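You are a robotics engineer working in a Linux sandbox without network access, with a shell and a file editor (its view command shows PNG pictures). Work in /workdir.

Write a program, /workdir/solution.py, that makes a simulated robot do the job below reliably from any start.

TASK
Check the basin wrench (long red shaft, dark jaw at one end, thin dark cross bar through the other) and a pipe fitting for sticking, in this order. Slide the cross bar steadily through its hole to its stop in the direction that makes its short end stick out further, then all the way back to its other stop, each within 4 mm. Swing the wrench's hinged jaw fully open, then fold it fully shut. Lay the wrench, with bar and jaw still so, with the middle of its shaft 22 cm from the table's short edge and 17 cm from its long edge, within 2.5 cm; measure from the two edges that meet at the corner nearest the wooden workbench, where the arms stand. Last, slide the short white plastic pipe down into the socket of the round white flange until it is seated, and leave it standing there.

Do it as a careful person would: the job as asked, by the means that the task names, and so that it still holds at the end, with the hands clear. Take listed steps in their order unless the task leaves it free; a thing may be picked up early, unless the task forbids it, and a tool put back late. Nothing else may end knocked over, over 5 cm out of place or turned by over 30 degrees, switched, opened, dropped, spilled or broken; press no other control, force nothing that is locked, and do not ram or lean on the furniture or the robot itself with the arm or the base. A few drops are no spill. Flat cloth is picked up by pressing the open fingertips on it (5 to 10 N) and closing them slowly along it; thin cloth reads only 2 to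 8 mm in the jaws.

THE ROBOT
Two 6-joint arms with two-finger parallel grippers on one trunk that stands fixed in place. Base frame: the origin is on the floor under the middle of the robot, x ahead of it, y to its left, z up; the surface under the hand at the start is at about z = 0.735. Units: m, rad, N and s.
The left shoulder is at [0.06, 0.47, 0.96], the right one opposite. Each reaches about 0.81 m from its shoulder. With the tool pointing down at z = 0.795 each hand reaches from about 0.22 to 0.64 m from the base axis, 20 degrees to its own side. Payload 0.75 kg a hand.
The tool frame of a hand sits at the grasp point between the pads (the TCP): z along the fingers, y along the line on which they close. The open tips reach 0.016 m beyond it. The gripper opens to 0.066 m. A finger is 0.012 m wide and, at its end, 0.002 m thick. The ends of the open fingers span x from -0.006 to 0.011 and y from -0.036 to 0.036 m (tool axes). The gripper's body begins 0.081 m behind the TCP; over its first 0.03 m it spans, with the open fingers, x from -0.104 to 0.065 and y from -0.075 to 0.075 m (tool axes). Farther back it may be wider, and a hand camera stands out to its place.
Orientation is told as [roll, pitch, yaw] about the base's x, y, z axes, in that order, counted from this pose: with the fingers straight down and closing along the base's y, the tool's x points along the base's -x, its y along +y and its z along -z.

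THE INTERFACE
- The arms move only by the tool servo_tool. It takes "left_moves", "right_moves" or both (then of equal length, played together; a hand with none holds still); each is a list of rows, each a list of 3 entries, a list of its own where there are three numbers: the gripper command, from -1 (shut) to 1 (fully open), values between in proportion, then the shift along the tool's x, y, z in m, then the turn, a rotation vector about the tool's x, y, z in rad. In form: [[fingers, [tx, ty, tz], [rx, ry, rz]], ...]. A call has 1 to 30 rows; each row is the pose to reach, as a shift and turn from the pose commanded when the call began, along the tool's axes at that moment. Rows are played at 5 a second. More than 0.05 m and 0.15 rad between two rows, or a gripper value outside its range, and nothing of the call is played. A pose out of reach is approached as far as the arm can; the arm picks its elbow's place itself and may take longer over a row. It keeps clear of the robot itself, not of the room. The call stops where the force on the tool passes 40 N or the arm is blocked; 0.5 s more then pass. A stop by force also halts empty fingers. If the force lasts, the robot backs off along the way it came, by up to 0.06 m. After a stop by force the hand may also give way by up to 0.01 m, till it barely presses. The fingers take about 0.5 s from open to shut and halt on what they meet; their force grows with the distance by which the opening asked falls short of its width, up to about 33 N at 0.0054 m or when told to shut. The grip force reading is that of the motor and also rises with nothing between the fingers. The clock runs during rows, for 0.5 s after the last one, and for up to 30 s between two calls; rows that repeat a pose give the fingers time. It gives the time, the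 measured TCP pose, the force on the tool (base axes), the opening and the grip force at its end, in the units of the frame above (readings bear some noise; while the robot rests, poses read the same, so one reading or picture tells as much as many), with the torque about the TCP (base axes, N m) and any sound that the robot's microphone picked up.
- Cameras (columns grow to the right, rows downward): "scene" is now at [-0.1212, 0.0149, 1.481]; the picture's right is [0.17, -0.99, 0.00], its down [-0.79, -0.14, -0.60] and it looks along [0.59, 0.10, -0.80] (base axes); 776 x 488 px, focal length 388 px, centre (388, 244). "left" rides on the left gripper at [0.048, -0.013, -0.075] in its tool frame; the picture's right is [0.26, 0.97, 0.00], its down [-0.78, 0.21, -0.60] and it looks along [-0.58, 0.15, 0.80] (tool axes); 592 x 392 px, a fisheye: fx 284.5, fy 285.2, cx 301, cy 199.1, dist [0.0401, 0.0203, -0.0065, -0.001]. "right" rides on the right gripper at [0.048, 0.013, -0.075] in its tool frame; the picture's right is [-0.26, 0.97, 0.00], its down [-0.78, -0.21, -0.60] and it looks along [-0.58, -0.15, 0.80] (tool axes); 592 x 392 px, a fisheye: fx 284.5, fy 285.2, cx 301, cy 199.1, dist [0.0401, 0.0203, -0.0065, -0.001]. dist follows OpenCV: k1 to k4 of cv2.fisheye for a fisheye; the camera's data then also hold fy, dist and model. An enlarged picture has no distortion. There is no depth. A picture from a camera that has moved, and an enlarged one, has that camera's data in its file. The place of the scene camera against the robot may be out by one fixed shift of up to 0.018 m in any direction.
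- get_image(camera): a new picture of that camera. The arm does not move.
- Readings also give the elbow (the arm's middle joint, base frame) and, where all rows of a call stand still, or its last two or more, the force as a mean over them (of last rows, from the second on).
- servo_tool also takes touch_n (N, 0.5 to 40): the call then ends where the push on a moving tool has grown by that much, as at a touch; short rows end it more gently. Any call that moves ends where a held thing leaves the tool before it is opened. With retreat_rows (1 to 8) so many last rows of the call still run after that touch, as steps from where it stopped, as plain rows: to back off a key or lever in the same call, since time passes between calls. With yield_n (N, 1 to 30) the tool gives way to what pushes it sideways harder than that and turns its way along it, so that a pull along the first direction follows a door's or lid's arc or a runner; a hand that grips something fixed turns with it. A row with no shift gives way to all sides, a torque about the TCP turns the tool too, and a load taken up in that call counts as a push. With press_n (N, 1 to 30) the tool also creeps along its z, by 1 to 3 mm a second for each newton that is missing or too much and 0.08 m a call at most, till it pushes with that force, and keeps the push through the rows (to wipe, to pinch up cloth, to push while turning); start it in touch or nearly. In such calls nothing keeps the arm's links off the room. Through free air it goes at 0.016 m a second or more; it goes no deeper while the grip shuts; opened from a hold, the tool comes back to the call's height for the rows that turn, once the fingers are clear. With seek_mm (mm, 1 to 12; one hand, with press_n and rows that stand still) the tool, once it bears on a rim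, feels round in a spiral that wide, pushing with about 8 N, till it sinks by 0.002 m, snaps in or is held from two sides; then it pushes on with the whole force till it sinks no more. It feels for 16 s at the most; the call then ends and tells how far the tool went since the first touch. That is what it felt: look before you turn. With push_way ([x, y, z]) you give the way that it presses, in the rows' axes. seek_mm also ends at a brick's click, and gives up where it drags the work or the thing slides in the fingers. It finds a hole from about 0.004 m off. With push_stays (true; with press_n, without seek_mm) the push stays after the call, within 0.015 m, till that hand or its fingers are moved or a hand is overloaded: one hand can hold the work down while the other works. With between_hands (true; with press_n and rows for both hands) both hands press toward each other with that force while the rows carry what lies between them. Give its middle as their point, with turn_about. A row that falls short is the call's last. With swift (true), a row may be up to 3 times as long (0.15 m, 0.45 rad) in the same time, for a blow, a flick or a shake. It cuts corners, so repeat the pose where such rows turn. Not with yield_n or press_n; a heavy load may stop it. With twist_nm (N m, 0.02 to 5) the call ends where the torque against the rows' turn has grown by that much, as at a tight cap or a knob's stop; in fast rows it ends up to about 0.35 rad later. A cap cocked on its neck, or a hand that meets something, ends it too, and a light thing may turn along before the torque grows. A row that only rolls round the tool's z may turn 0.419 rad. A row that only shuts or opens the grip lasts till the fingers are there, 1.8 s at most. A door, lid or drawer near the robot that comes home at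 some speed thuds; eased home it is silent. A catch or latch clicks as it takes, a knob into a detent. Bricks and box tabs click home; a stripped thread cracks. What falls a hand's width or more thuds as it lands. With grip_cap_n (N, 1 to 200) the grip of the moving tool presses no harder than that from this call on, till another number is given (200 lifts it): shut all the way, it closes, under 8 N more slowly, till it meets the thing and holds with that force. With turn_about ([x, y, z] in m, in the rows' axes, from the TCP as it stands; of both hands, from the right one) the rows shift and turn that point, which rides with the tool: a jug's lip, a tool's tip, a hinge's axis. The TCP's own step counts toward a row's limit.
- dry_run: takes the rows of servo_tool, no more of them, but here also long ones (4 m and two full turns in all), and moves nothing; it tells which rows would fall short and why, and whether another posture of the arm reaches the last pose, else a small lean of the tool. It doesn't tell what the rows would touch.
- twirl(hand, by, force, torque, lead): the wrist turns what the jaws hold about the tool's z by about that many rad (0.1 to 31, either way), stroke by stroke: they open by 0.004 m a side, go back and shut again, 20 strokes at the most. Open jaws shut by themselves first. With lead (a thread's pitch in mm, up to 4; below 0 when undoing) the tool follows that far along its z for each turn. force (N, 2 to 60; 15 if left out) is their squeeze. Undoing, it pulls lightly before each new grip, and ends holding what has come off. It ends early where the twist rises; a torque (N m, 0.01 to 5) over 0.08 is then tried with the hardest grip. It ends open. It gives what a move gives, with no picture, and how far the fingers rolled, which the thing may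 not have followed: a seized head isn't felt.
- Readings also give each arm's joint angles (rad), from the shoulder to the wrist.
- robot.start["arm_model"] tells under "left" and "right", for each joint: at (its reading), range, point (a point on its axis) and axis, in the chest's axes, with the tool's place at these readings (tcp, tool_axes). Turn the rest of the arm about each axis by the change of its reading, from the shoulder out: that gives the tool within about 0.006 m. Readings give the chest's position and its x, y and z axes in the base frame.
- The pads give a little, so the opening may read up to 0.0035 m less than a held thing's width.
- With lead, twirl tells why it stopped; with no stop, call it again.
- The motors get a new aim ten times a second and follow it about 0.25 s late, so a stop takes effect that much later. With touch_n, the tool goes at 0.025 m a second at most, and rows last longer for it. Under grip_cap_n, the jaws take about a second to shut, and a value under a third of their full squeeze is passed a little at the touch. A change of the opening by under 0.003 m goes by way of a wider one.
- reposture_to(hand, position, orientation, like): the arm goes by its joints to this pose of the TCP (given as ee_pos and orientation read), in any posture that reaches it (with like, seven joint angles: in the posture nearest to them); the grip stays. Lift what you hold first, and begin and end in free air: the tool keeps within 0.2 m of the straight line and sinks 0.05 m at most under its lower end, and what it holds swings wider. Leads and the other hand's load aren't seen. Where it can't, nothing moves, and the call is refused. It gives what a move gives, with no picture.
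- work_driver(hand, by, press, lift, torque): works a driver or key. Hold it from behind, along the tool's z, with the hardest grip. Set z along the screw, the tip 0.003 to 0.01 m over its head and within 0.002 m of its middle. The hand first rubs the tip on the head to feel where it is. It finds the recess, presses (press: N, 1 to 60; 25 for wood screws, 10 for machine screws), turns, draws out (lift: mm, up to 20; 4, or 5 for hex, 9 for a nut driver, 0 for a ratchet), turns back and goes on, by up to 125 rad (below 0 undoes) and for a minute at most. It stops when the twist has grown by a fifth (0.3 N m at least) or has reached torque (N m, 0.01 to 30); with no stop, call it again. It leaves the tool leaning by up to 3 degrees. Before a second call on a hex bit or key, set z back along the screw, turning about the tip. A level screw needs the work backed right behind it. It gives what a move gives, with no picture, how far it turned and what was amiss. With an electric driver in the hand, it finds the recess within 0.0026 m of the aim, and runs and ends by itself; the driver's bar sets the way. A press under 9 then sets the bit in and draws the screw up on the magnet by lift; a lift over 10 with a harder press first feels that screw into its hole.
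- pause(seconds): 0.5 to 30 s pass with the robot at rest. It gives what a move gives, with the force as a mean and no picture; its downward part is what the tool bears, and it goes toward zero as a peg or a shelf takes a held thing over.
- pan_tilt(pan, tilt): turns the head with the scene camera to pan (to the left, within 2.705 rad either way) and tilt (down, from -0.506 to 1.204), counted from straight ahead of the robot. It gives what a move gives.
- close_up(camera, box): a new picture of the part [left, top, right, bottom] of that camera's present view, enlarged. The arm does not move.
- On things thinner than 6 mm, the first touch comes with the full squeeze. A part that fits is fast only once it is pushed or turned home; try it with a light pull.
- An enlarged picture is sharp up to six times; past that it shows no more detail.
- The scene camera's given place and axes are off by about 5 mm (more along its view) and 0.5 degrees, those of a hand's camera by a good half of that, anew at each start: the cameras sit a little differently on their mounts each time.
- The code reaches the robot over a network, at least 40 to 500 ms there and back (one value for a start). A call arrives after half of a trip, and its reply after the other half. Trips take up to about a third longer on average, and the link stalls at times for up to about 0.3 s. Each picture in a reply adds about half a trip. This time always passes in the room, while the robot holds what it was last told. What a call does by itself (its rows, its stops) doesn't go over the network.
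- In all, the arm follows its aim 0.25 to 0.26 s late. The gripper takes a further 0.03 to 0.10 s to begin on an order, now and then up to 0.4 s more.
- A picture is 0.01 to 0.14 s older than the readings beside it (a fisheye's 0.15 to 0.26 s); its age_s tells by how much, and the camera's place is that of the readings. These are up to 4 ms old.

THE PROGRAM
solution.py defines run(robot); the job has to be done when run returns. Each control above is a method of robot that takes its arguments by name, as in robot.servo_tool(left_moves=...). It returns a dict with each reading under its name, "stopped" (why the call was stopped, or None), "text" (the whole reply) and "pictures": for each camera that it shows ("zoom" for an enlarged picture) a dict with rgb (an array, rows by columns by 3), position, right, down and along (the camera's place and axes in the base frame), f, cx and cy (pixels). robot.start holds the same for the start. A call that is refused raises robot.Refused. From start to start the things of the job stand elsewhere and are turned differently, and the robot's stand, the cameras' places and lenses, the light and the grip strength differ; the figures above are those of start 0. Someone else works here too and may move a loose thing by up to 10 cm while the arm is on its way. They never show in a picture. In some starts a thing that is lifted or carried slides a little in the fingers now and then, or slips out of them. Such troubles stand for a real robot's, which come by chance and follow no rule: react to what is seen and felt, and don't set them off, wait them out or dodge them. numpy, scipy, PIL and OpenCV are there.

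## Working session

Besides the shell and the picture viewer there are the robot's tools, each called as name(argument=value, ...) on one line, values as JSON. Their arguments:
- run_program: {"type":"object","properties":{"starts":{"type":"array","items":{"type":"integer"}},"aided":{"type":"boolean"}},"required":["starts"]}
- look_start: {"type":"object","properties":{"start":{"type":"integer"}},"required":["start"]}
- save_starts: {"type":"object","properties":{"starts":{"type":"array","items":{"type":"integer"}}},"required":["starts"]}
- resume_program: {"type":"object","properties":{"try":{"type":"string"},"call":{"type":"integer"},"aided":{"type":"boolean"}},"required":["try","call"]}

Start 0 reads:
t: 0.0
left_ee_pos: [0.3703, 0.1949, 1.0068]
left_orientation: [0.009, 0.009, 0.0]
left_force: [0.2, -0.9, 0.3]
left_ft_torque: [0.02, -0.06, 0.01]
left_grip_width: 0.0661
left_grasp_force: 0.2
left_joint angles: [0.726, 0.204, 0.0, 1.484, 0.0, 1.466, 0.724]
left_elbow: [0.1485, 0.391, 1.241]
right_ee_pos: [0.3365, -0.11, 0.9763]
right_orientation: [-0.012, 0.007, 0.002]
right_force: [1.1, 0.4, -0.2]
right_ft_torque: [0.02, 0.03, -0.02]
right_grip_width: 0.066
right_grasp_force: 0.1
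right_joint angles: [0.916, 0.354, 0.0, 1.367, -0.002, 1.435, 0.915]
right_elbow: [0.1573, -0.3432, 1.2208]
chest position: [0.0001, -0.0001, 0.96]
chest axes: [[1.0, 0.0, 0.0], [0.0, 1.0, 0.0], [0.0, 0.0, 1.0]]
head pan, tilt: [0.171, 0.925]
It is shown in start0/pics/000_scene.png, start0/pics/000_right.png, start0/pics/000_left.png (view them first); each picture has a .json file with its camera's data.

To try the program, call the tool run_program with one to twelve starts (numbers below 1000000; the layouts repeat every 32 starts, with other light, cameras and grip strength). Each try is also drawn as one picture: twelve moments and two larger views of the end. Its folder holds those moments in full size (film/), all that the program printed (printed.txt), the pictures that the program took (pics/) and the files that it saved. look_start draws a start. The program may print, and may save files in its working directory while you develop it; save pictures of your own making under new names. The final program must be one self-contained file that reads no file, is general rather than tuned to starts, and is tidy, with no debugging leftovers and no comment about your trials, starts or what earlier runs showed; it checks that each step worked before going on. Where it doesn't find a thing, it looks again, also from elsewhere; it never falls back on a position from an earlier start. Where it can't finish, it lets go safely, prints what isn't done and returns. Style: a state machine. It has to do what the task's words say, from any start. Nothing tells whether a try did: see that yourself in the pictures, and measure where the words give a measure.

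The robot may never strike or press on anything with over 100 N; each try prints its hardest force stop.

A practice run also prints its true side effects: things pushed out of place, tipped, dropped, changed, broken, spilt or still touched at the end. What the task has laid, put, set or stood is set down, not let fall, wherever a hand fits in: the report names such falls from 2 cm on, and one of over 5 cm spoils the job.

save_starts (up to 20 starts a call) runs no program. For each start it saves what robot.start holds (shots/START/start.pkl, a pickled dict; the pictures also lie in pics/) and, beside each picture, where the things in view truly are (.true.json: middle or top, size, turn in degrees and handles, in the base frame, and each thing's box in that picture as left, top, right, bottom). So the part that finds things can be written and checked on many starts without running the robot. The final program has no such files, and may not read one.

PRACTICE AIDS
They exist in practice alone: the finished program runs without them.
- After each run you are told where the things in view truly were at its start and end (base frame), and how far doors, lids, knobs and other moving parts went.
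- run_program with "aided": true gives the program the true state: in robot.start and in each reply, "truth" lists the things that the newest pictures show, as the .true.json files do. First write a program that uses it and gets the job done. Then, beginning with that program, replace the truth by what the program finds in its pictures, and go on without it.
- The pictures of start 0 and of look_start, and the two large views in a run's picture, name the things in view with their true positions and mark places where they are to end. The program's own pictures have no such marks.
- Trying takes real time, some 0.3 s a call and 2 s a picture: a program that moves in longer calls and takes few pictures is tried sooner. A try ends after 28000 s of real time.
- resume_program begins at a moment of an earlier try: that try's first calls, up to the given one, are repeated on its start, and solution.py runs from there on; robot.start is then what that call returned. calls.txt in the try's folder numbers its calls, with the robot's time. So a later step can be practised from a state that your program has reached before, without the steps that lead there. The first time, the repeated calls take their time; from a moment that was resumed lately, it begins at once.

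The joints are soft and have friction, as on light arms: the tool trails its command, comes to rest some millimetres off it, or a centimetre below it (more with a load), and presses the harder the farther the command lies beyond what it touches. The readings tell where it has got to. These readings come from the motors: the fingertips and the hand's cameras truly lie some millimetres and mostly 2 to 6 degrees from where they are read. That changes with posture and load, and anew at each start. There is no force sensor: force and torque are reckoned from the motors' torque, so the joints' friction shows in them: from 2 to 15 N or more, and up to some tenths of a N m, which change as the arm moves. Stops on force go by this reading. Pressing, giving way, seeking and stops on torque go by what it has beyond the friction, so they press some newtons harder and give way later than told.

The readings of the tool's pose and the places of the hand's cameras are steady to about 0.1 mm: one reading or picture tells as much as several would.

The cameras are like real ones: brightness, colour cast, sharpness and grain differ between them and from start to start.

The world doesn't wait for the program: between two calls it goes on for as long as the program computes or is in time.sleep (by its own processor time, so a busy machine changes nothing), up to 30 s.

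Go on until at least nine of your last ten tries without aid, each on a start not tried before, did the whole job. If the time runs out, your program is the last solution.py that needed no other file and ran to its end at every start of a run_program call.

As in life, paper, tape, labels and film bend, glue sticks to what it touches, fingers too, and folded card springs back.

```bash
cd /workdir; ls -laR . | head -50; cat start0/pics/*.json; nproc; free -g; python3 -V; python3 -c "import cv2, scipy, numpy; print(cv2.__version__, scipy.__version__, numpy.__version__)"; pip list 2>/dev/null
```

```text
.:
total 16
drwxr-xr-x  4 agent agent 4096 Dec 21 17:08 .
drwxr-xr-x 22 root  root  4096 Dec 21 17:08 ..
drwxr-xr-x  2 agent agent 4096 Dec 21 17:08 pics
drwxr-xr-x  3 agent agent 4096 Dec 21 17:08 start0

./pics:
total 8
drwxr-xr-x 2 agent agent 4096 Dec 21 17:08 .
drwxr-xr-x 4 agent agent 4096 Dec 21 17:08 ..

./start0:
total 12
drwxr-xr-x 3 agent agent 4096 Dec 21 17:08 .
drwxr-xr-x 4 agent agent 4096 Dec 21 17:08 ..
drwxr-xr-x 2 agent agent 4096 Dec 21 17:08 pics

./start0/pics:
total 1164
drwxr-xr-x 2 agent agent   4096 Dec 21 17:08 .
drwxr-xr-x 3 agent agent   4096 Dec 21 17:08 ..
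-rw-r--r-- 1 agent agent    271 Jan  1  1970 000_left.json
-rw-r--r-- 1 agent agent 300760 Jan  1  1970 000_left.png
-rw-r--r-- 1 agent agent    276 Jan  1  1970 000_right.json
-rw-r--r-- 1 agent agent 308039 Jan  1  1970 000_right.png
-rw-r--r-- 1 agent agent    198 Jan  1  1970 000_scene.json
-rw-r--r-- 1 agent agent 554249 Jan  1  1970 000_scene.png
{"position": [0.323, 0.1815, 1.0821], "right": [-0.2546, 0.967, 0.0103], "down": [0.7811, 0.1993, 0.5918], "along": [0.5702, 0.1587, -0.806], "f": 284.5, "cx": 301.0, "cy": 199.1, "fy": 285.2, "dist": [0.0401, 0.0203, -0.0065, -0.001], "model": "fisheye", "age_s": 0.215}{"position": [0.2881, -0.0963, 1.0507], "right": [0.2558, 0.9666, -0.013], "down": [0.7795, -0.1983, 0.5943], "along": [0.5719, -0.1621, -0.8042], "f": 284.5, "cx": 301.0, "cy": 199.1, "fy": 285.2, "dist": [0.0401, 0.0203, -0.0065, -0.001], "model": "fisheye", "age_s": 0.215}{"position": [-0.1212, 0.0149, 1.481], "right": [0.1706, -0.9853, 0.0], "down": [-0.7866, -0.1362, -0.6022], "along": [0.5934, 0.1027, -0.7984], "f": 387.8, "cx": 388.0, "cy": 244.0, "age_s": 0.043}2
               total        used        free      shared  buff/cache   available
Mem:               3           0           3           0           0           3
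Swap:              0           0           0
Python 3.13.15
4.12.0 1.16.1 2.3.5
```

View /workdir/start0/pics/000_scene.png

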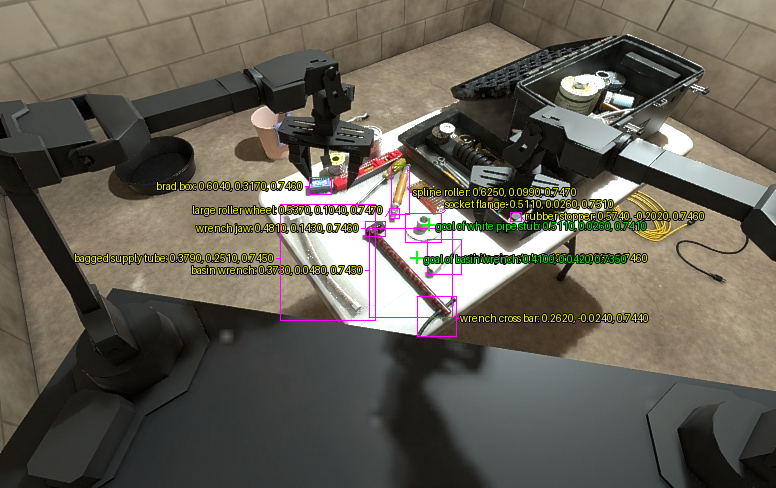

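View /workdir/start0/pics/000_right.png

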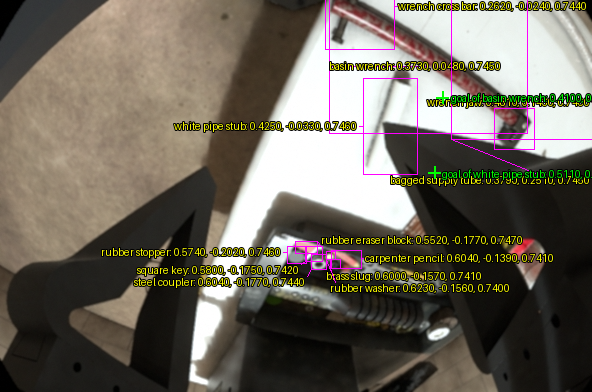

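View /workdir/start0/pics/000_left.png

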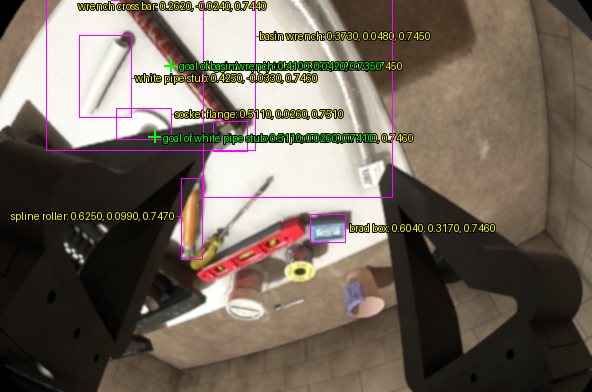

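save_starts(starts=[0,1,2,3,4,5,6,7,8,9,10,11,12,13,14,15])

```text
shots/0: start.pkl, pics/000_scene.true.json, pics/000_right.true.json, pics/000_left.true.json
shots/1: start.pkl, pics/000_scene.true.json, pics/000_right.true.json, pics/000_left.true.json
shots/2: start.pkl, pics/000_scene.true.json, pics/000_right.true.json, pics/000_left.true.json
shots/3: start.pkl, pics/000_scene.true.json, pics/000_right.true.json, pics/000_left.true.json
shots/4: start.pkl, pics/000_scene.true.json, pics/000_right.true.json, pics/000_left.true.json
shots/5: start.pkl, pics/000_scene.true.json, pics/000_right.true.json, pics/000_left.true.json
shots/6: start.pkl, pics/000_scene.true.json, pics/000_right.true.json, pics/000_left.true.json
shots/7: start.pkl, pics/000_scene.true.json, pics/000_right.true.json, pics/000_left.true.json
shots/8: start.pkl, pics/000_scene.true.json, pics/000_right.true.json, pics/000_left.true.json
shots/9: start.pkl, pics/000_scene.true.json, pics/000_right.true.json, pics/000_left.true.json
shots/10: start.pkl, pics/000_scene.true.json, pics/000_right.true.json, pics/000_left.true.json
shots/11: start.pkl, pics/000_scene.true.json, pics/000_right.true.json, pics/000_left.true.json
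shots/12: start.pkl, pics/000_scene.true.json, pics/000_right.true.json, pics/000_left.true.json
shots/13: start.pkl, pics/000_scene.true.json, pics/000_right.true.json, pics/000_left.true.json
shots/14: start.pkl, pics/000_scene.true.json, pics/000_right.true.json, pics/000_left.true.json
shots/15: start.pkl, pics/000_scene.true.json, pics/000_right.true.json, pics/000_left.true.json
```

look_start(start=1)

```text
t: 0.0
left_ee_pos: [0.4053, 0.443, 0.96]
left_orientation: [0.0, 0.008, 0.0]
left_force: [0.0, -0.2, -0.3]
left_ft_torque: [-0.03, -0.03, -0.05]
left_grip_width: 0.066
left_grasp_force: 0.1
left_joint angles: [0.077, 0.017, 0.0, 1.888, 0.002, 1.246, 0.075]
left_elbow: [0.1261, 0.4649, 1.26]
right_ee_pos: [0.2895, -0.0137, 0.9975]
right_orientation: [-0.012, 0.005, 0.002]
right_force: [0.4, 0.0, 0.2]
right_ft_torque: [-0.04, 0.03, 0.0]
right_grip_width: 0.0659
right_grasp_force: 0.1
right_joint angles: [1.105, 0.579, 0.0, 0.929, 0.0, 1.648, 1.103]
right_elbow: [0.1566, -0.2787, 1.1808]
chest position: [0.0001, 0.0003, 0.96]
chest axes: [[1.0, 0.0, 0.0], [0.0, 1.0, 0.0], [0.0, 0.0, 1.0]]
head pan, tilt: [-0.29, 1.021]
pictures: runs/002_start1/pics/000_scene.png, runs/002_start1/pics/000_right.png, runs/002_start1/pics/000_left.png
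```

save_starts(starts=[16,17,18,19,20,21,22,23,24,25,26,27,28,29,30,31])

```text
shots/16: start.pkl, pics/000_scene.true.json, pics/000_right.true.json, pics/000_left.true.json
shots/17: start.pkl, pics/000_scene.true.json, pics/000_right.true.json, pics/000_left.true.json
shots/18: start.pkl, pics/000_scene.true.json, pics/000_right.true.json, pics/000_left.true.json
shots/19: start.pkl, pics/000_scene.true.json, pics/000_right.true.json, pics/000_left.true.json
shots/20: start.pkl, pics/000_scene.true.json, pics/000_right.true.json, pics/000_left.true.json
shots/21: start.pkl, pics/000_scene.true.json, pics/000_right.true.json, pics/000_left.true.json
shots/22: start.pkl, pics/000_scene.true.json, pics/000_right.true.json, pics/000_left.true.json
shots/23: start.pkl, pics/000_scene.true.json, pics/000_right.true.json, pics/000_left.true.json
shots/24: start.pkl, pics/000_scene.true.json, pics/000_right.true.json, pics/000_left.true.json
shots/25: start.pkl, pics/000_scene.true.json, pics/000_right.true.json, pics/000_left.true.json
shots/26: start.pkl, pics/000_scene.true.json, pics/000_right.true.json, pics/000_left.true.json
shots/27: start.pkl, pics/000_scene.true.json, pics/000_right.true.json, pics/000_left.true.json
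shots/28: start.pkl, pics/000_scene.true.json, pics/000_right.true.json, pics/000_left.true.json
shots/29: start.pkl, pics/000_scene.true.json, pics/000_right.true.json, pics/000_left.true.json
shots/30: start.pkl, pics/000_scene.true.json, pics/000_right.true.json, pics/000_left.true.json
shots/31: start.pkl, pics/000_scene.true.json, pics/000_right.true.json, pics/000_left.true.json
```

```bash
cd /workdir; cat shots/0/pics/000_scene.true.json; echo; python3 -c "
import pickle
d=pickle.load(open('shots/0/start.pkl','rb'))
for k,v in d.items():
    if k!='pictures': print(k,':',v)
for k,v in d['pictures'].items():
    print(k,{a:(b if a!='rgb' else b.shape) for a,b in v.items()})
"
```

```text
{"time_s": 0.0, "things": [{"name": "wrench cross bar", "centre": [0.262, -0.024, 0.744], "moves": "slides", "axis": [0.72, -0.69, 0.0], "now": 0.008, "shut_open": [0.0, 0.03], "box": [417, 296, 456, 336]}, {"name": "wrench jaw", "centre": [0.481, 0.143, 0.746], "moves": "turns", "axis": [0.0, 0.0, 1.0], "pivot": [0.468, 0.152, 0.745], "now": 0.2, "shut_open": [0.0, 60.0], "box": [365, 221, 385, 236]}, {"name": "basin wrench", "centre": [0.373, 0.048, 0.745], "size": [0.28, 0.02, 0.022], "yaw": 46.0, "tilt": 0, "foot_top_z": [0.733, 0.757], "box": [369, 228, 452, 317]}, {"name": "white pipe stub", "centre": [0.425, -0.033, 0.746], "size": [0.11, 0.021, 0.021], "yaw": -32.0, "tilt": 0, "foot_top_z": [0.735, 0.756], "box": [427, 239, 461, 274]}, {"name": "socket flange", "centre": [0.511, 0.026, 0.751], "size": [0.09, 0.09, 0.032], "yaw": -45.0, "tilt": 0, "foot_top_z": [0.735, 0.767], "box": [405, 213, 441, 242]}, {"name": "bagged supply tube", "centre": [0.379, 0.251, 0.745], "size": [0.358, 0.058, 0.02], "yaw": 43.0, "tilt": 0, "foot_top_z": [0.735, 0.755], "box": [280, 204, 375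, 320]}, {"name": "large roller wheel", "centre": [0.537, 0.104, 0.747], "moves": "turns", "axis": [0.03, 0.64, 0.77], "pivot": [0.537, 0.104, 0.747], "now": 0.7, "shut_open": [0.0, 360.0], "box": [389, 208, 399, 218]}, {"name": "rubber eraser block", "centre": [0.552, -0.177, 0.747], "size": [0.031, 0.03, 0.018], "yaw": 35.0, "tilt": 0, "foot_top_z": [0.738, 0.756]}, {"name": "square key", "centre": [0.58, -0.175, 0.742], "size": [0.047, 0.011, 0.009], "yaw": -56.0, "tilt": 0, "foot_top_z": [0.738, 0.747]}, {"name": "rubber stopper", "centre": [0.574, -0.202, 0.746], "size": [0.029, 0.029, 0.016], "yaw": 45.0, "tilt": 0, "foot_top_z": [0.738, 0.754], "box": [510, 212, 521, 221]}, {"name": "brass slug", "centre": [0.6, -0.157, 0.741], "size": [0.013, 0.013, 0.007], "yaw": 45.0, "tilt": 0, "foot_top_z": [0.738, 0.745]}, {"name": "carpenter pencil", "centre": [0.604, -0.139, 0.741], "size": [0.065, 0.012, 0.006], "yaw": 27.0, "tilt": 0, "foot_top_z": [0.738, 0.744]}, {"name": "steel coupler", "centre": [0.604, -0.177, 0.744], "size": [0.022, 0.022, 0.013], "yaw": 45.0, "tilt": 0, "foot_top_z": [0.738, 0.751]}, {"name": "brad box", "centre": [0.604, 0.317, 0.746], "size": [0.054, 0.036, 0.022], "yaw": 108.0, "tilt": 0, "foot_top_z": [0.735, 0.757], "box": [309, 177, 331, 194]}, {"name": "rubber washer", "centre": [0.623, -0.156, 0.74], "size": [0.016, 0.015, 0.005], "yaw": 45.0, "tilt": 0, "foot_top_z": [0.738, 0.743]}, {"name": "spline roller", "centre": [0.625, 0.099, 0.747], "size": [0.191, 0.023, 0.023], "yaw": -3.0, "tilt": 40, "foot_top_z": [0.731, 0.763], "box": [391, 165, 409, 214]}]}
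stopped : None
text : t: 0.0
left_ee_pos: [0.3703, 0.1949, 1.0068]
left_orientation: [0.009, 0.009, 0.0]
left_force: [0.2, -0.9, 0.3]
left_ft_torque: [0.02, -0.06, 0.01]
left_grip_width: 0.0661
left_grasp_force: 0.2
left_joint angles: [0.726, 0.204, 0.0, 1.484, 0.0, 1.466, 0.724]
left_elbow: [0.1485, 0.391, 1.241]
right_ee_pos: [0.3365, -0.11, 0.9763]
right_orientation: [-0.012, 0.007, 0.002]
right_force: [1.1, 0.4, -0.2]
right_ft_torque: [0.02, 0.03, -0.02]
right_grip_width: 0.066
right_grasp_force: 0.1
right_joint angles: [0.916, 0.354, 0.0, 1.367, -0.002, 1.435, 0.915]
right_elbow: [0.1573, -0.3432, 1.2208]
chest position: [0.0001, -0.0001, 0.96]
chest axes: [[1.0, 0.0, 0.0], [0.0, 1.0, 0.0], [0.0, 0.0, 1.0]]
head pan, tilt: [0.171, 0.925]
t : 0.0
left_ee_pos : [0.3703, 0.1949, 1.0068]
left_orientation : [0.009, 0.009, 0.0]
left_force : [0.2, -0.9, 0.3]
left_ft_torque : [0.02, -0.06, 0.01]
left_grip_width : 0.0661
left_grasp_force : 0.2
left_joint angles : [0.726, 0.204, 0.0, 1.484, 0.0, 1.466, 0.724]
left_elbow : [0.1485, 0.391, 1.241]
right_ee_pos : [0.3365, -0.11, 0.9763]
right_orientation : [-0.012, 0.007, 0.002]
right_force : [1.1, 0.4, -0.2]
right_ft_torque : [0.02, 0.03, -0.02]
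right_grip_width : 0.066
right_grasp_force : 0.1
right_joint angles : [0.916, 0.354, 0.0, 1.367, -0.002, 1.435, 0.915]
right_elbow : [0.1573, -0.3432, 1.2208]
chest position : [0.0001, -0.0001, 0.96]
chest axes : [[1.0, 0.0, 0.0], [0.0, 1.0, 0.0], [0.0, 0.0, 1.0]]
head pan, tilt : [0.171, 0.925]
arm_model : {'left': {'at': [0.72536, 0.20438, 0.0, 1.48405, -0.00017, 1.4659, 0.72431], 'range': [[-3.05433, 3.05433], [-1.81514, 1.22173], [0.0, 0.0], [0.03491, 3.10669], [-3.05433, 3.05433], [-1.8326, 2.19911], [-3.05433, 3.05433]], 'point': [[0.06, 0.47, -0.048], [0.06, 0.47, 0.0], [0.06, 0.47, 0.0], [0.1492, 0.3909, 0.2817], [0.2978, 0.2592, 0.2582], [0.3721, 0.1933, 0.2465], [0.3711, 0.1942, 0.1417]], 'axis': [[0.0, 0.0, -1.0], [0.6634, 0.7483, 0.0], [0.0, 0.0, 0.0], [0.6634, 0.7483, 0.0], [-0.7431, 0.6588, 0.1174], [0.6634, 0.7483, 0.0002], [0.0094, -0.0085, 0.9999]], 'slides': [False, False, False, False, False, False, False], 'tcp': [0.3703, 0.195, 0.0467], 'tool_axes': [[-1.0, 0.0002, 0.0086], [0.0003, 1.0, 0.0085], [-0.0086, 0.0085, -0.9999]]}, 'right': {'at': [0.91647, 0.3543, 0.0, 1.36572, -0.00122, 1.43501, 0.91438], 'range': [[-3.05433, 3.05433], [-1.81514, 1.22173], [0.0, 0.0], [0.03491, 3.10669], [-3.05433, 3.05433], [-1.8326, 2.19911], [-3.05433, 3.05433]], 'point': [[0.06, -0.47, -0.0481], [0.06, -0.47, 0.0], [0.06, -0.47, 0.0], [0.1573, -0.3431, 0.2607], [0.2777, -0.1862, 0.231], [0.3379, -0.1077, 0.2161], [0.3371, -0.1089, 0.1114]], 'axis': [[0.0, 0.0, 1.0], [-0.7934, 0.6086, 0.0], [0.0, 0.0, 0.0], [-0.7934, 0.6086, 0.0], [0.6019, 0.7846, -0.1487], [-0.7936, 0.6085, -0.0013], [-0.0073, -0.0115, -0.9999]], 'slides': [False, False, False, False, False, False, False], 'tcp': [0.3365, -0.11, 0.0164], 'tool_axes': [[-1.0, -0.0015, 0.0065], [-0.0015, 0.9999, -0.0115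], [-0.0065, -0.0115, -0.9999]]}}
scene {'position': array([-0.1212,  0.0149,  1.481 ]), 'right': array([ 0.1706, -0.9853,  0.    ]), 'down': array([-0.7866, -0.1362, -0.6022]), 'along': array([ 0.5934,  0.1027, -0.7984]), 'f': 387.8, 'cx': 388.0, 'cy': 244.0, 'age_s': 0.043, 'rgb': (488, 776, 3)}
right {'position': array([ 0.2881, -0.0963,  1.0507]), 'right': array([ 0.2558,  0.9666, -0.013 ]), 'down': array([ 0.7795, -0.1983,  0.5943]), 'along': array([ 0.5719, -0.1621, -0.8042]), 'f': 284.5, 'cx': 301.0, 'cy': 199.1, 'fy': 285.2, 'dist': array([ 0.0401,  0.0203, -0.0065, -0.001 ]), 'model': 'fisheye', 'age_s': 0.215, 'rgb': (392, 592, 3)}
left {'position': array([0.323 , 0.1815, 1.0821]), 'right': array([-0.2546,  0.967 ,  0.0103]), 'down': array([0.7811, 0.1993, 0.5918]), 'along': array([ 0.5702,  0.1587, -0.806 ]), 'f': 284.5, 'cx': 301.0, 'cy': 199.1, 'fy': 285.2, 'dist': array([ 0.0401,  0.0203, -0.0065, -0.001 ]), 'model': 'fisheye', 'age_s': 0.215, 'rgb': (392, 592, 3)}
```

View /workdir/runs/002_start1/pics/000_scene.png

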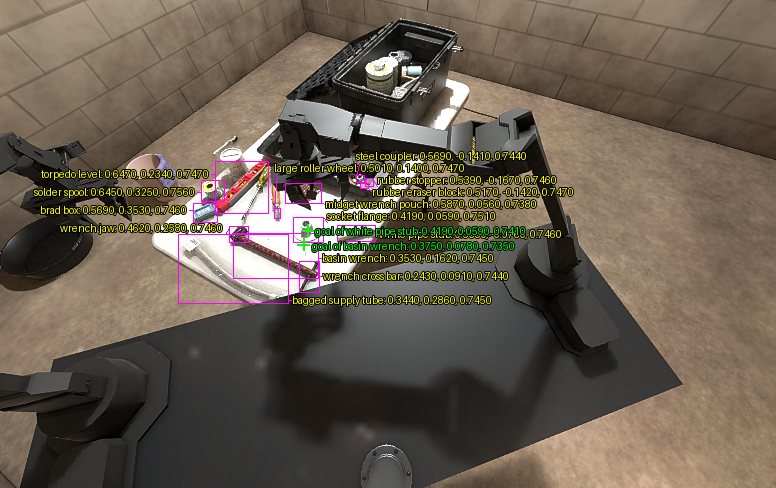

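```bash
cd /workdir; mkdir -p tools scratch; cat > tools/tab.py <<'E'
import json,pickle,glob
import numpy as np
for s in range(32):
    T={}
    for c in ['scene','left','right']:
        for t in json.load(open(f'shots/{s}/pics/000_{c}.true.json'))['things']:
            T[t['name']]=t
    d=pickle.load(open(f'shots/{s}/start.pkl','rb'))
    def g(n,*k):
        t=T.get(n)
        if not t: return 'NONE'
        return ' '.join(str(t.get(x)) for x in k)
    print(s,'W',g('basin wrench','centre','yaw'),'| bar',g('wrench cross bar','centre','axis','now'),'| jaw',g('wrench jaw','centre','pivot','axis','now'))
    print('    pipe',g('white pipe stub','centre','yaw','size'),'| fl',g('socket flange','centre'),'| tube',g('bagged supply tube','centre','yaw'), d['text'].split('\n')[-1], d['pictures']['scene']['position'])
E
python3 tools/tab.py
python3 - <<'E'
from PIL import Image
for k in range(4):
    im=Image.new('RGB',(776*2,488*4))
    for i in range(8):
        im.paste(Image.open(f'/workdir/shots/{k*8+i}/pics/000_scene.png'),(776*(i%2),488*(i//2)))
    im.save(f'/workdir/scratch/m{k}.png')
E
```

```text
0 W [0.373, 0.048, 0.745] 46.0 | bar [0.262, -0.024, 0.744] [0.72, -0.69, 0.0] 0.008 | jaw [0.481, 0.143, 0.746] [0.468, 0.152, 0.745] [0.0, 0.0, 1.0] 0.2
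    pipe [0.425, -0.033, 0.746] -32.0 [0.11, 0.021, 0.021] | fl [0.511, 0.026, 0.751] | tube [0.379, 0.251, 0.745] 43.0 head pan, tilt: [0.171, 0.925] [-0.1212  0.0149  1.481 ]
1 W [0.353, 0.162, 0.745] 46.0 | bar [0.243, 0.091, 0.744] [0.72, -0.69, 0.0] 0.008 | jaw [0.462, 0.258, 0.746] [0.448, 0.267, 0.745] [0.0, 0.0, 1.0] 0.2
    pipe [0.358, -0.076, 0.746] 89.0 [0.11, 0.021, 0.021] | fl [0.419, 0.059, 0.751] | tube [0.344, 0.286, 0.745] 43.0 head pan, tilt: [-0.29, 1.021] [-0.1307 -0.0228  1.4729]
2 W [0.36, 0.174, 0.745] 46.0 | bar [0.25, 0.102, 0.744] [0.72, -0.69, 0.0] 0.008 | jaw [0.469, 0.269, 0.746] [0.455, 0.278, 0.745] [0.0, 0.0, 1.0] 0.2
    pipe [0.423, -0.058, 0.746] -161.0 [0.11, 0.021, 0.021] | fl [0.419, 0.078, 0.751] | tube [0.344, 0.286, 0.745] 43.0 head pan, tilt: [-0.101, 1.096] [-0.1341 -0.0074  1.4672]
3 W [0.41, 0.157, 0.745] 46.0 | bar [0.299, 0.085, 0.745] [0.72, -0.69, -0.03] 0.008 | jaw [0.518, 0.252, 0.746] [0.505, 0.261, 0.745] [0.02, -0.03, 1.0] 0.2
    pipe [0.429, -0.155, 0.746] 11.0 [0.11, 0.021, 0.021] | fl [0.436, 0.045, 0.751] | tube [0.379, 0.251, 0.745] 43.0 head pan, tilt: [-0.182, 0.998] [-0.1269 -0.0147  1.4747]
4 W [0.343, 0.072, 0.745] 46.0 | bar [0.232, 0.001, 0.744] [0.72, -0.69, 0.0] 0.008 | jaw [0.451, 0.168, 0.746] [0.438, 0.177, 0.745] [0.0, 0.0, 1.0] 0.2
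    pipe [0.368, -0.037, 0.746] 60.0 [0.11, 0.021, 0.021] | fl [0.447, 0.071, 0.751] | tube [0.344, 0.286, 0.745] 43.0 head pan, tilt: [0.347, 1.189] [-0.1461  0.0221  1.4608]
5 W [0.376, -0.108, 0.745] 1.0 | bar [0.248, -0.08, 0.744] [0.02, -1.0, 0.0] 0.008 | jaw [0.521, -0.117, 0.746] [0.517, -0.101, 0.745] [-0.01, 0.0, 1.0] 0.2
    pipe [0.252, -0.333, 0.746] -4.0 [0.11, 0.021, 0.021] | fl [0.38, -0.293, 0.751] | tube [0.445, -0.041, 0.745] -2.0 head pan, tilt: [-0.658, 0.939] [-0.1388 -0.0526  1.4798]
6 W [0.365, 0.139, 0.745] 46.0 | bar [0.255, 0.068, 0.744] [0.72, -0.69, 0.0] 0.008 | jaw [0.473, 0.234, 0.746] [0.46, 0.243, 0.745] [0.0, 0.0, 1.0] 0.2
    pipe [0.414, -0.104, 0.746] 50.0 [0.11, 0.021, 0.021] | fl [0.47, 0.03, 0.751] | tube [0.379, 0.251, 0.745] 43.0 head pan, tilt: [-0.206, 1.075] [-0.1335 -0.0155  1.4688]
7 W [0.352, 0.062, 0.745] 46.0 | bar [0.241, -0.009, 0.744] [0.72, -0.69, 0.0] 0.008 | jaw [0.46, 0.157, 0.746] [0.447, 0.166, 0.745] [0.0, 0.0, 1.0] 0.2
    pipe [0.412, -0.135, 0.746] 87.0 [0.11, 0.021, 0.021] | fl [0.453, 0.021, 0.751] | tube [0.379, 0.251, 0.745] 43.0 head pan, tilt: [-0.379, 0.995] [-0.131  -0.0303  1.4751]
8 W [0.386, 0.075, 0.745] 46.0 | bar [0.275, 0.003, 0.744] [0.72, -0.69, 0.0] 0.008 | jaw [0.494, 0.17, 0.746] [0.481, 0.179, 0.745] [0.0, 0.0, 1.0] 0.2
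    pipe [0.456, -0.203, 0.746] 134.0 [0.11, 0.021, 0.021] | fl [0.462, 0.018, 0.751] | tube [0.379, 0.251, 0.745] 43.0 head pan, tilt: [-0.058, 0.941] [-0.1212 -0.0049  1.4796]
9 W [0.39, 0.075, 0.745] 46.0 | bar [0.279, 0.003, 0.744] [0.72, -0.69, 0.0] 0.008 | jaw [0.498, 0.17, 0.746] [0.485, 0.179, 0.745] [0.0, 0.0, 1.0] 0.2
    pipe [0.387, -0.086, 0.746] -31.0 [0.11, 0.021, 0.021] | fl [0.495, -0.028, 0.751] | tube [0.379, 0.251, 0.745] 43.0 head pan, tilt: [0.03, 1.1] [-0.1341  0.0022  1.467 ]
10 W [0.433, 0.149, 0.745] 46.0 | bar [0.323, 0.077, 0.744] [0.72, -0.69, -0.02] 0.008 | jaw [0.542, 0.244, 0.746] [0.528, 0.253, 0.745] [0.01, -0.02, 1.0] 0.2
    pipe [0.3, -0.055, 0.746] -35.0 [0.11, 0.021, 0.021] | fl [0.451, -0.003, 0.751] | tube [0.379, 0.251, 0.745] 43.0 head pan, tilt: [0.393, 0.915] [-0.1259  0.0336  1.4819]
11 W [0.346, 0.08, 0.745] 46.0 | bar [0.235, 0.009, 0.744] [0.72, -0.69, 0.0] 0.008 | jaw [0.454, 0.176, 0.746] [0.441, 0.185, 0.745] [0.0, 0.0, 1.0] 0.2
    pipe [0.348, -0.066, 0.746] -176.0 [0.11, 0.021, 0.021] | fl [0.47, 0.016, 0.751] | tube [0.379, 0.251, 0.745] 43.0 head pan, tilt: [-0.272, 0.913] [-0.1222 -0.0237  1.4821]
12 W [0.352, 0.134, 0.745] 46.0 | bar [0.241, 0.063, 0.744] [0.72, -0.69, 0.0] 0.008 | jaw [0.46, 0.229, 0.746] [0.447, 0.238, 0.745] [0.0, 0.0, 1.0] 0.2
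    pipe [0.351, -0.069, 0.746] 53.0 [0.11, 0.021, 0.021] | fl [0.501, -0.068, 0.751] | tube [0.379, 0.251, 0.745] 43.0 head pan, tilt: [-0.265, 1.03] [-0.1309 -0.0206  1.4722]
13 W [0.342, 0.094, 0.745] 46.0 | bar [0.231, 0.023, 0.744] [0.72, -0.69, 0.0] 0.008 | jaw [0.45, 0.19, 0.746] [0.437, 0.199, 0.745] [0.0, 0.0, 1.0] 0.2
    pipe [0.438, -0.064, 0.746] -138.0 [0.11, 0.021, 0.021] | fl [0.438, 0.071, 0.751] | tube [0.344, 0.286, 0.745] 43.0 head pan, tilt: [0.456, 1.173] [-0.1474  0.0292  1.4619]
14 W [0.378, 0.114, 0.745] 46.0 | bar [0.267, 0.042, 0.744] [0.72, -0.69, 0.0] 0.008 | jaw [0.486, 0.209, 0.746] [0.473, 0.218, 0.745] [0.0, 0.0, 1.0] 0.2
    pipe [0.325, -0.073, 0.746] 134.0 [0.11, 0.021, 0.021] | fl [0.449, 0.015, 0.751] | tube [0.379, 0.251, 0.745] 43.0 head pan, tilt: [-0.246, 1.084] [-0.1349 -0.0183  1.4682]
15 W [0.35, 0.121, 0.745] 46.0 | bar [0.239, 0.049, 0.744] [0.72, -0.69, 0.0] 0.008 | jaw [0.458, 0.216, 0.746] [0.445, 0.225, 0.745] [0.0, 0.0, 1.0] 0.2
    pipe [0.301, -0.054, 0.746] -72.0 [0.11, 0.021, 0.021] | fl [0.512, -0.052, 0.751] | tube [0.379, 0.251, 0.745] 43.0 head pan, tilt: [0.073, 0.841] [-0.1143  0.0068  1.4884]
16 W [0.409, 0.081, 0.745] 46.0 | bar [0.298, 0.009, 0.744] [0.72, -0.69, 0.0] 0.008 | jaw [0.517, 0.176, 0.746] [0.504, 0.185, 0.745] [0.0, 0.0, 1.0] 0.2
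    pipe [0.456, -0.153, 0.746] 33.0 [0.11, 0.021, 0.021] | fl [0.453, -0.008, 0.751] | tube [0.379, 0.251, 0.745] 43.0 head pan, tilt: [0.014, 0.998] [-1.2560e-01  1.1000e-03  1.4748e+00]
17 W [0.357, 0.06, 0.745] 46.0 | bar [0.246, -0.012, 0.744] [0.72, -0.69, 0.0] 0.008 | jaw [0.465, 0.155, 0.746] [0.452, 0.164, 0.745] [0.0, 0.0, 1.0] 0.2
    pipe [0.39, -0.124, 0.746] 102.0 [0.11, 0.021, 0.021] | fl [0.447, 0.02, 0.751] | tube [0.379, 0.251, 0.745] 43.0 head pan, tilt: [-0.293, 1.054] [-0.1335 -0.0221  1.4703]
18 W [0.449, 0.064, 0.745] 46.0 | bar [0.338, -0.007, 0.744] [0.72, -0.69, 0.0] 0.008 | jaw [0.557, 0.159, 0.746] [0.544, 0.168, 0.745] [0.0, 0.0, 1.0] 0.2
    pipe [0.394, -0.111, 0.746] -172.0 [0.11, 0.021, 0.021] | fl [0.491, -0.04, 0.751] | tube [0.379, 0.251, 0.745] 43.0 head pan, tilt: [-0.145, 0.869] [-0.1168 -0.0132  1.4859]
19 W [0.415, 0.139, 0.745] 46.0 | bar [0.304, 0.067, 0.744] [0.72, -0.69, 0.0] 0.008 | jaw [0.523, 0.234, 0.746] [0.51, 0.243, 0.745] [0.0, 0.0, 1.0] 0.2
    pipe [0.384, -0.049, 0.746] -117.0 [0.11, 0.021, 0.021] | fl [0.511, 0.026, 0.751] | tube [0.379, 0.251, 0.745] 43.0 head pan, tilt: [0.106, 1.093] [-0.1339  0.0077  1.4675]
20 W [0.415, 0.08, 0.745] 46.0 | bar [0.305, 0.009, 0.744] [0.72, -0.69, 0.0] 0.008 | jaw [0.524, 0.176, 0.746] [0.51, 0.185, 0.745] [0.0, 0.0, 1.0] 0.2
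    pipe [0.396, -0.102, 0.746] 132.0 [0.11, 0.021, 0.021] | fl [0.476, -0.046, 0.751] | tube [0.379, 0.251, 0.745] 43.0 head pan, tilt: [0.049, 0.904] [-0.1185  0.0042  1.4828]
21 W [0.388, 0.085, 0.745] 46.0 | bar [0.278, 0.013, 0.744] [0.72, -0.69, 0.0] 0.008 | jaw [0.497, 0.18, 0.746] [0.484, 0.189, 0.745] [0.0, 0.0, 1.0] 0.2
    pipe [0.397, -0.049, 0.746] -57.0 [0.11, 0.021, 0.021] | fl [0.472, 0.022, 0.751] | tube [0.379, 0.251, 0.745] 43.0 head pan, tilt: [-0.103, 1.016] [-0.1274 -0.0082  1.4734]
22 W [0.342, 0.121, 0.745] 46.0 | bar [0.231, 0.05, 0.744] [0.72, -0.69, 0.0] 0.008 | jaw [0.45, 0.217, 0.746] [0.437, 0.226, 0.745] [0.0, 0.0, 1.0] 0.2
    pipe [0.523, -0.075, 0.746] 51.0 [0.11, 0.021, 0.021] | fl [0.395, -0.008, 0.751] | tube [0.379, 0.251, 0.745] 43.0 head pan, tilt: [0.01, 0.927] [-1.2010e-01  1.0000e-03  1.4807e+00]
23 W [0.376, 0.07, 0.745] 46.0 | bar [0.265, -0.001, 0.744] [0.72, -0.69, 0.0] 0.008 | jaw [0.484, 0.166, 0.746] [0.471, 0.175, 0.745] [0.0, 0.0, 1.0] 0.2
    pipe [0.455, -0.091, 0.746] -57.0 [0.11, 0.021, 0.021] | fl [0.511, 0.026, 0.751] | tube [0.379, 0.251, 0.745] 43.0 head pan, tilt: [0.051, 1.072] [-0.1318  0.0038  1.469 ]
24 W [0.429, 0.143, 0.745] 46.0 | bar [0.318, 0.072, 0.744] [0.72, -0.69, 0.0] 0.008 | jaw [0.537, 0.238, 0.746] [0.524, 0.247, 0.745] [0.0, 0.0, 1.0] 0.1
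    pipe [0.451, -0.12, 0.746] -146.0 [0.11, 0.021, 0.021] | fl [0.46, 0.031, 0.751] | tube [0.379, 0.251, 0.745] 43.0 head pan, tilt: [0.192, 0.86] [-0.1169  0.0174  1.4868]
25 W [0.377, 0.127, 0.745] 46.0 | bar [0.267, 0.055, 0.744] [0.72, -0.69, 0.0] 0.008 | jaw [0.486, 0.222, 0.746] [0.472, 0.231, 0.745] [0.0, 0.0, 1.0] 0.2
    pipe [0.403, -0.055, 0.746] 77.0 [0.11, 0.021, 0.021] | fl [0.511, 0.026, 0.751] | tube [0.379, 0.251, 0.745] 43.0 head pan, tilt: [0.471, 0.864] [-0.1255  0.0415  1.4865]
26 W [0.381, 0.068, 0.745] 46.0 | bar [0.27, -0.003, 0.744] [0.72, -0.69, 0.0] 0.008 | jaw [0.489, 0.164, 0.746] [0.476, 0.173, 0.745] [0.0, 0.0, 1.0] 0.2
    pipe [0.4, -0.071, 0.746] -3.0 [0.11, 0.021, 0.021] | fl [0.481, 0.016, 0.751] | tube [0.379, 0.251, 0.745] 43.0 head pan, tilt: [0.202, 1.016] [-0.1286  0.0161  1.4734]
27 W [0.416, 0.094, 0.745] 46.0 | bar [0.305, 0.022, 0.744] [0.72, -0.69, 0.0] 0.008 | jaw [0.524, 0.189, 0.746] [0.511, 0.198, 0.745] [0.0, 0.0, 1.0] 0.2
    pipe [0.422, -0.142, 0.746] 41.0 [0.11, 0.021, 0.021] | fl [0.489, -0.041, 0.751] | tube [0.379, 0.251, 0.745] 43.0 head pan, tilt: [-0.075, 0.96] [-0.1228 -0.0064  1.4779]
28 W [0.427, 0.442, 0.745] 1.0 | bar [0.298, 0.47, 0.744] [0.02, -1.0, 0.0] 0.008 | jaw [0.571, 0.433, 0.746] [0.568, 0.448, 0.745] [-0.01, 0.0, 1.0] 0.2
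    pipe [0.297, 0.299, 0.746] -49.0 [0.11, 0.021, 0.021] | fl [0.461, 0.283, 0.751] | tube NONE head pan, tilt: [-0.024, 0.986] [-0.1246 -0.002   1.4758]
29 W [0.362, 0.103, 0.745] 46.0 | bar [0.251, 0.031, 0.744] [0.72, -0.69, 0.0] 0.008 | jaw [0.47, 0.198, 0.746] [0.457, 0.207, 0.745] [0.0, 0.0, 1.0] 0.2
    pipe [0.355, -0.075, 0.746] 178.0 [0.11, 0.021, 0.021] | fl [0.462, 0.016, 0.751] | tube [0.379, 0.251, 0.745] 43.0 head pan, tilt: [0.093, 0.984] [-0.1248  0.0077  1.4759]
30 W [0.355, 0.104, 0.745] 46.0 | bar [0.245, 0.032, 0.744] [0.72, -0.69, 0.0] 0.008 | jaw [0.464, 0.199, 0.746] [0.45, 0.208, 0.745] [0.0, 0.0, 1.0] 0.2
    pipe [0.382, -0.068, 0.746] 14.0 [0.11, 0.021, 0.021] | fl [0.476, 0.062, 0.751] | tube [0.344, 0.286, 0.745] 43.0 head pan, tilt: [0.391, 0.941] [-0.1276  0.0328  1.4796]
31 W [0.395, 0.129, 0.745] 46.0 | bar [0.284, 0.058, 0.744] [0.72, -0.69, 0.0] 0.008 | jaw [0.503, 0.224, 0.746] [0.49, 0.233, 0.745] [0.0, 0.0, 1.0] 0.2
    pipe [0.494, -0.069, 0.746] -35.0 [0.11, 0.021, 0.021] | fl [0.511, 0.026, 0.751] | tube [0.379, 0.251, 0.745] 43.0 head pan, tilt: [0.302, 0.942] [-0.1251  0.0255  1.4795]
```

View /workdir/scratch/m0.png

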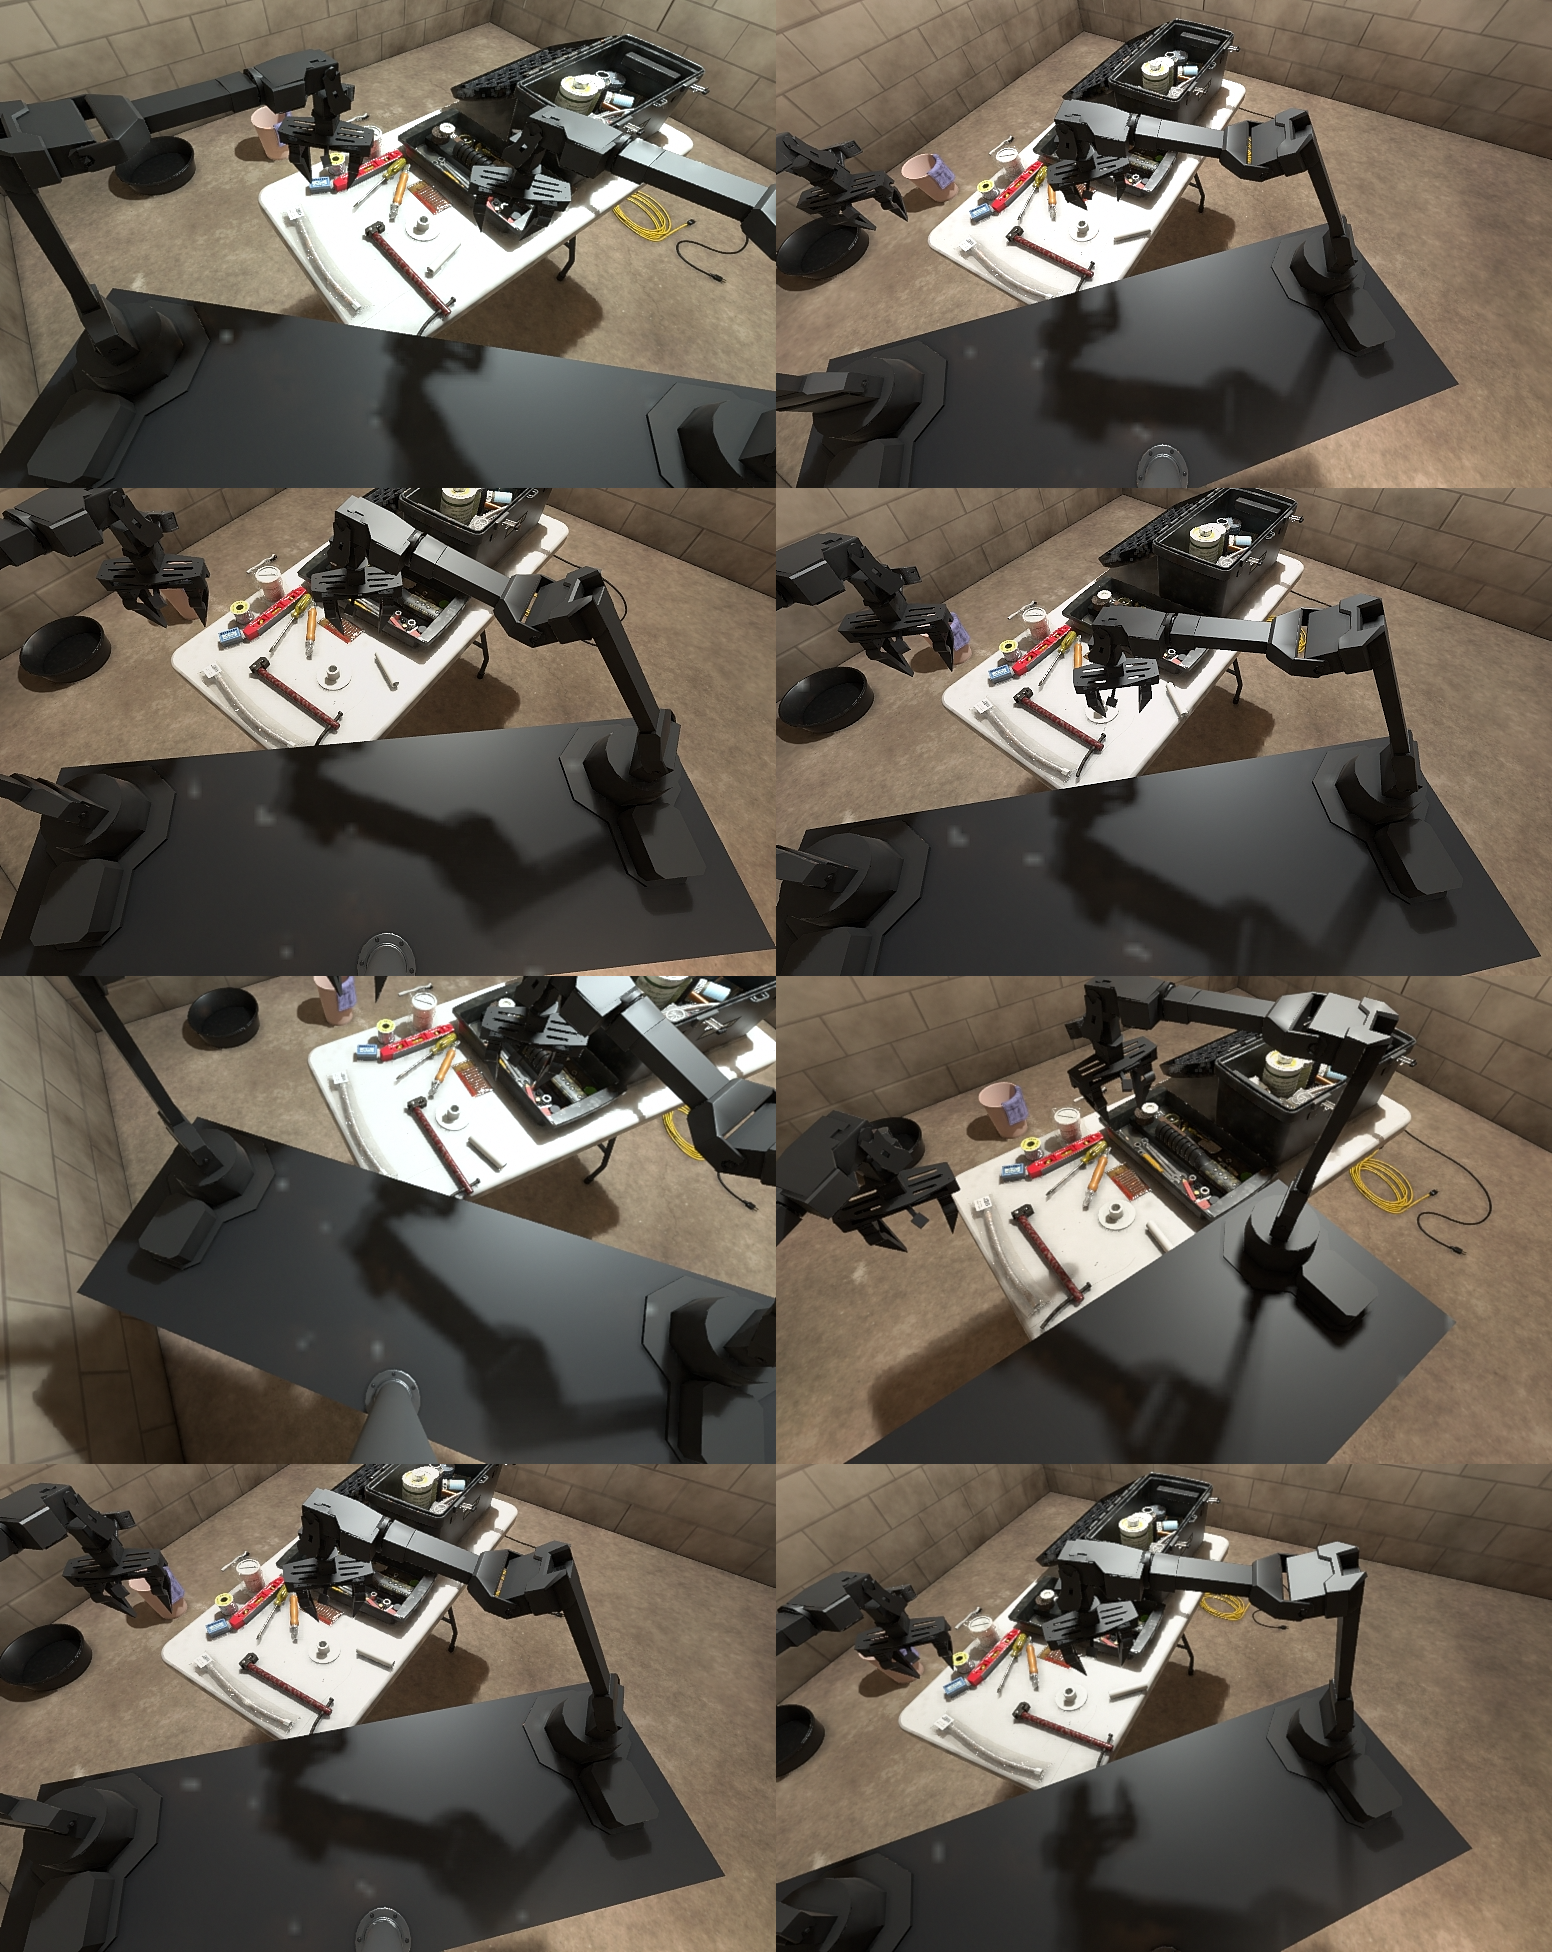

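```bash
cd /workdir; python3 - <<'E'
from PIL import Image
im=Image.new('RGB',(776*2,488*2))
for i,s in enumerate([28,22,13,18]):
    im.paste(Image.open(f'/workdir/shots/{s}/pics/000_scene.png'),(776*(i%2),488*(i//2)))
im.save(f'/workdir/scratch/a.png')
E
```

```text
(no output)
```

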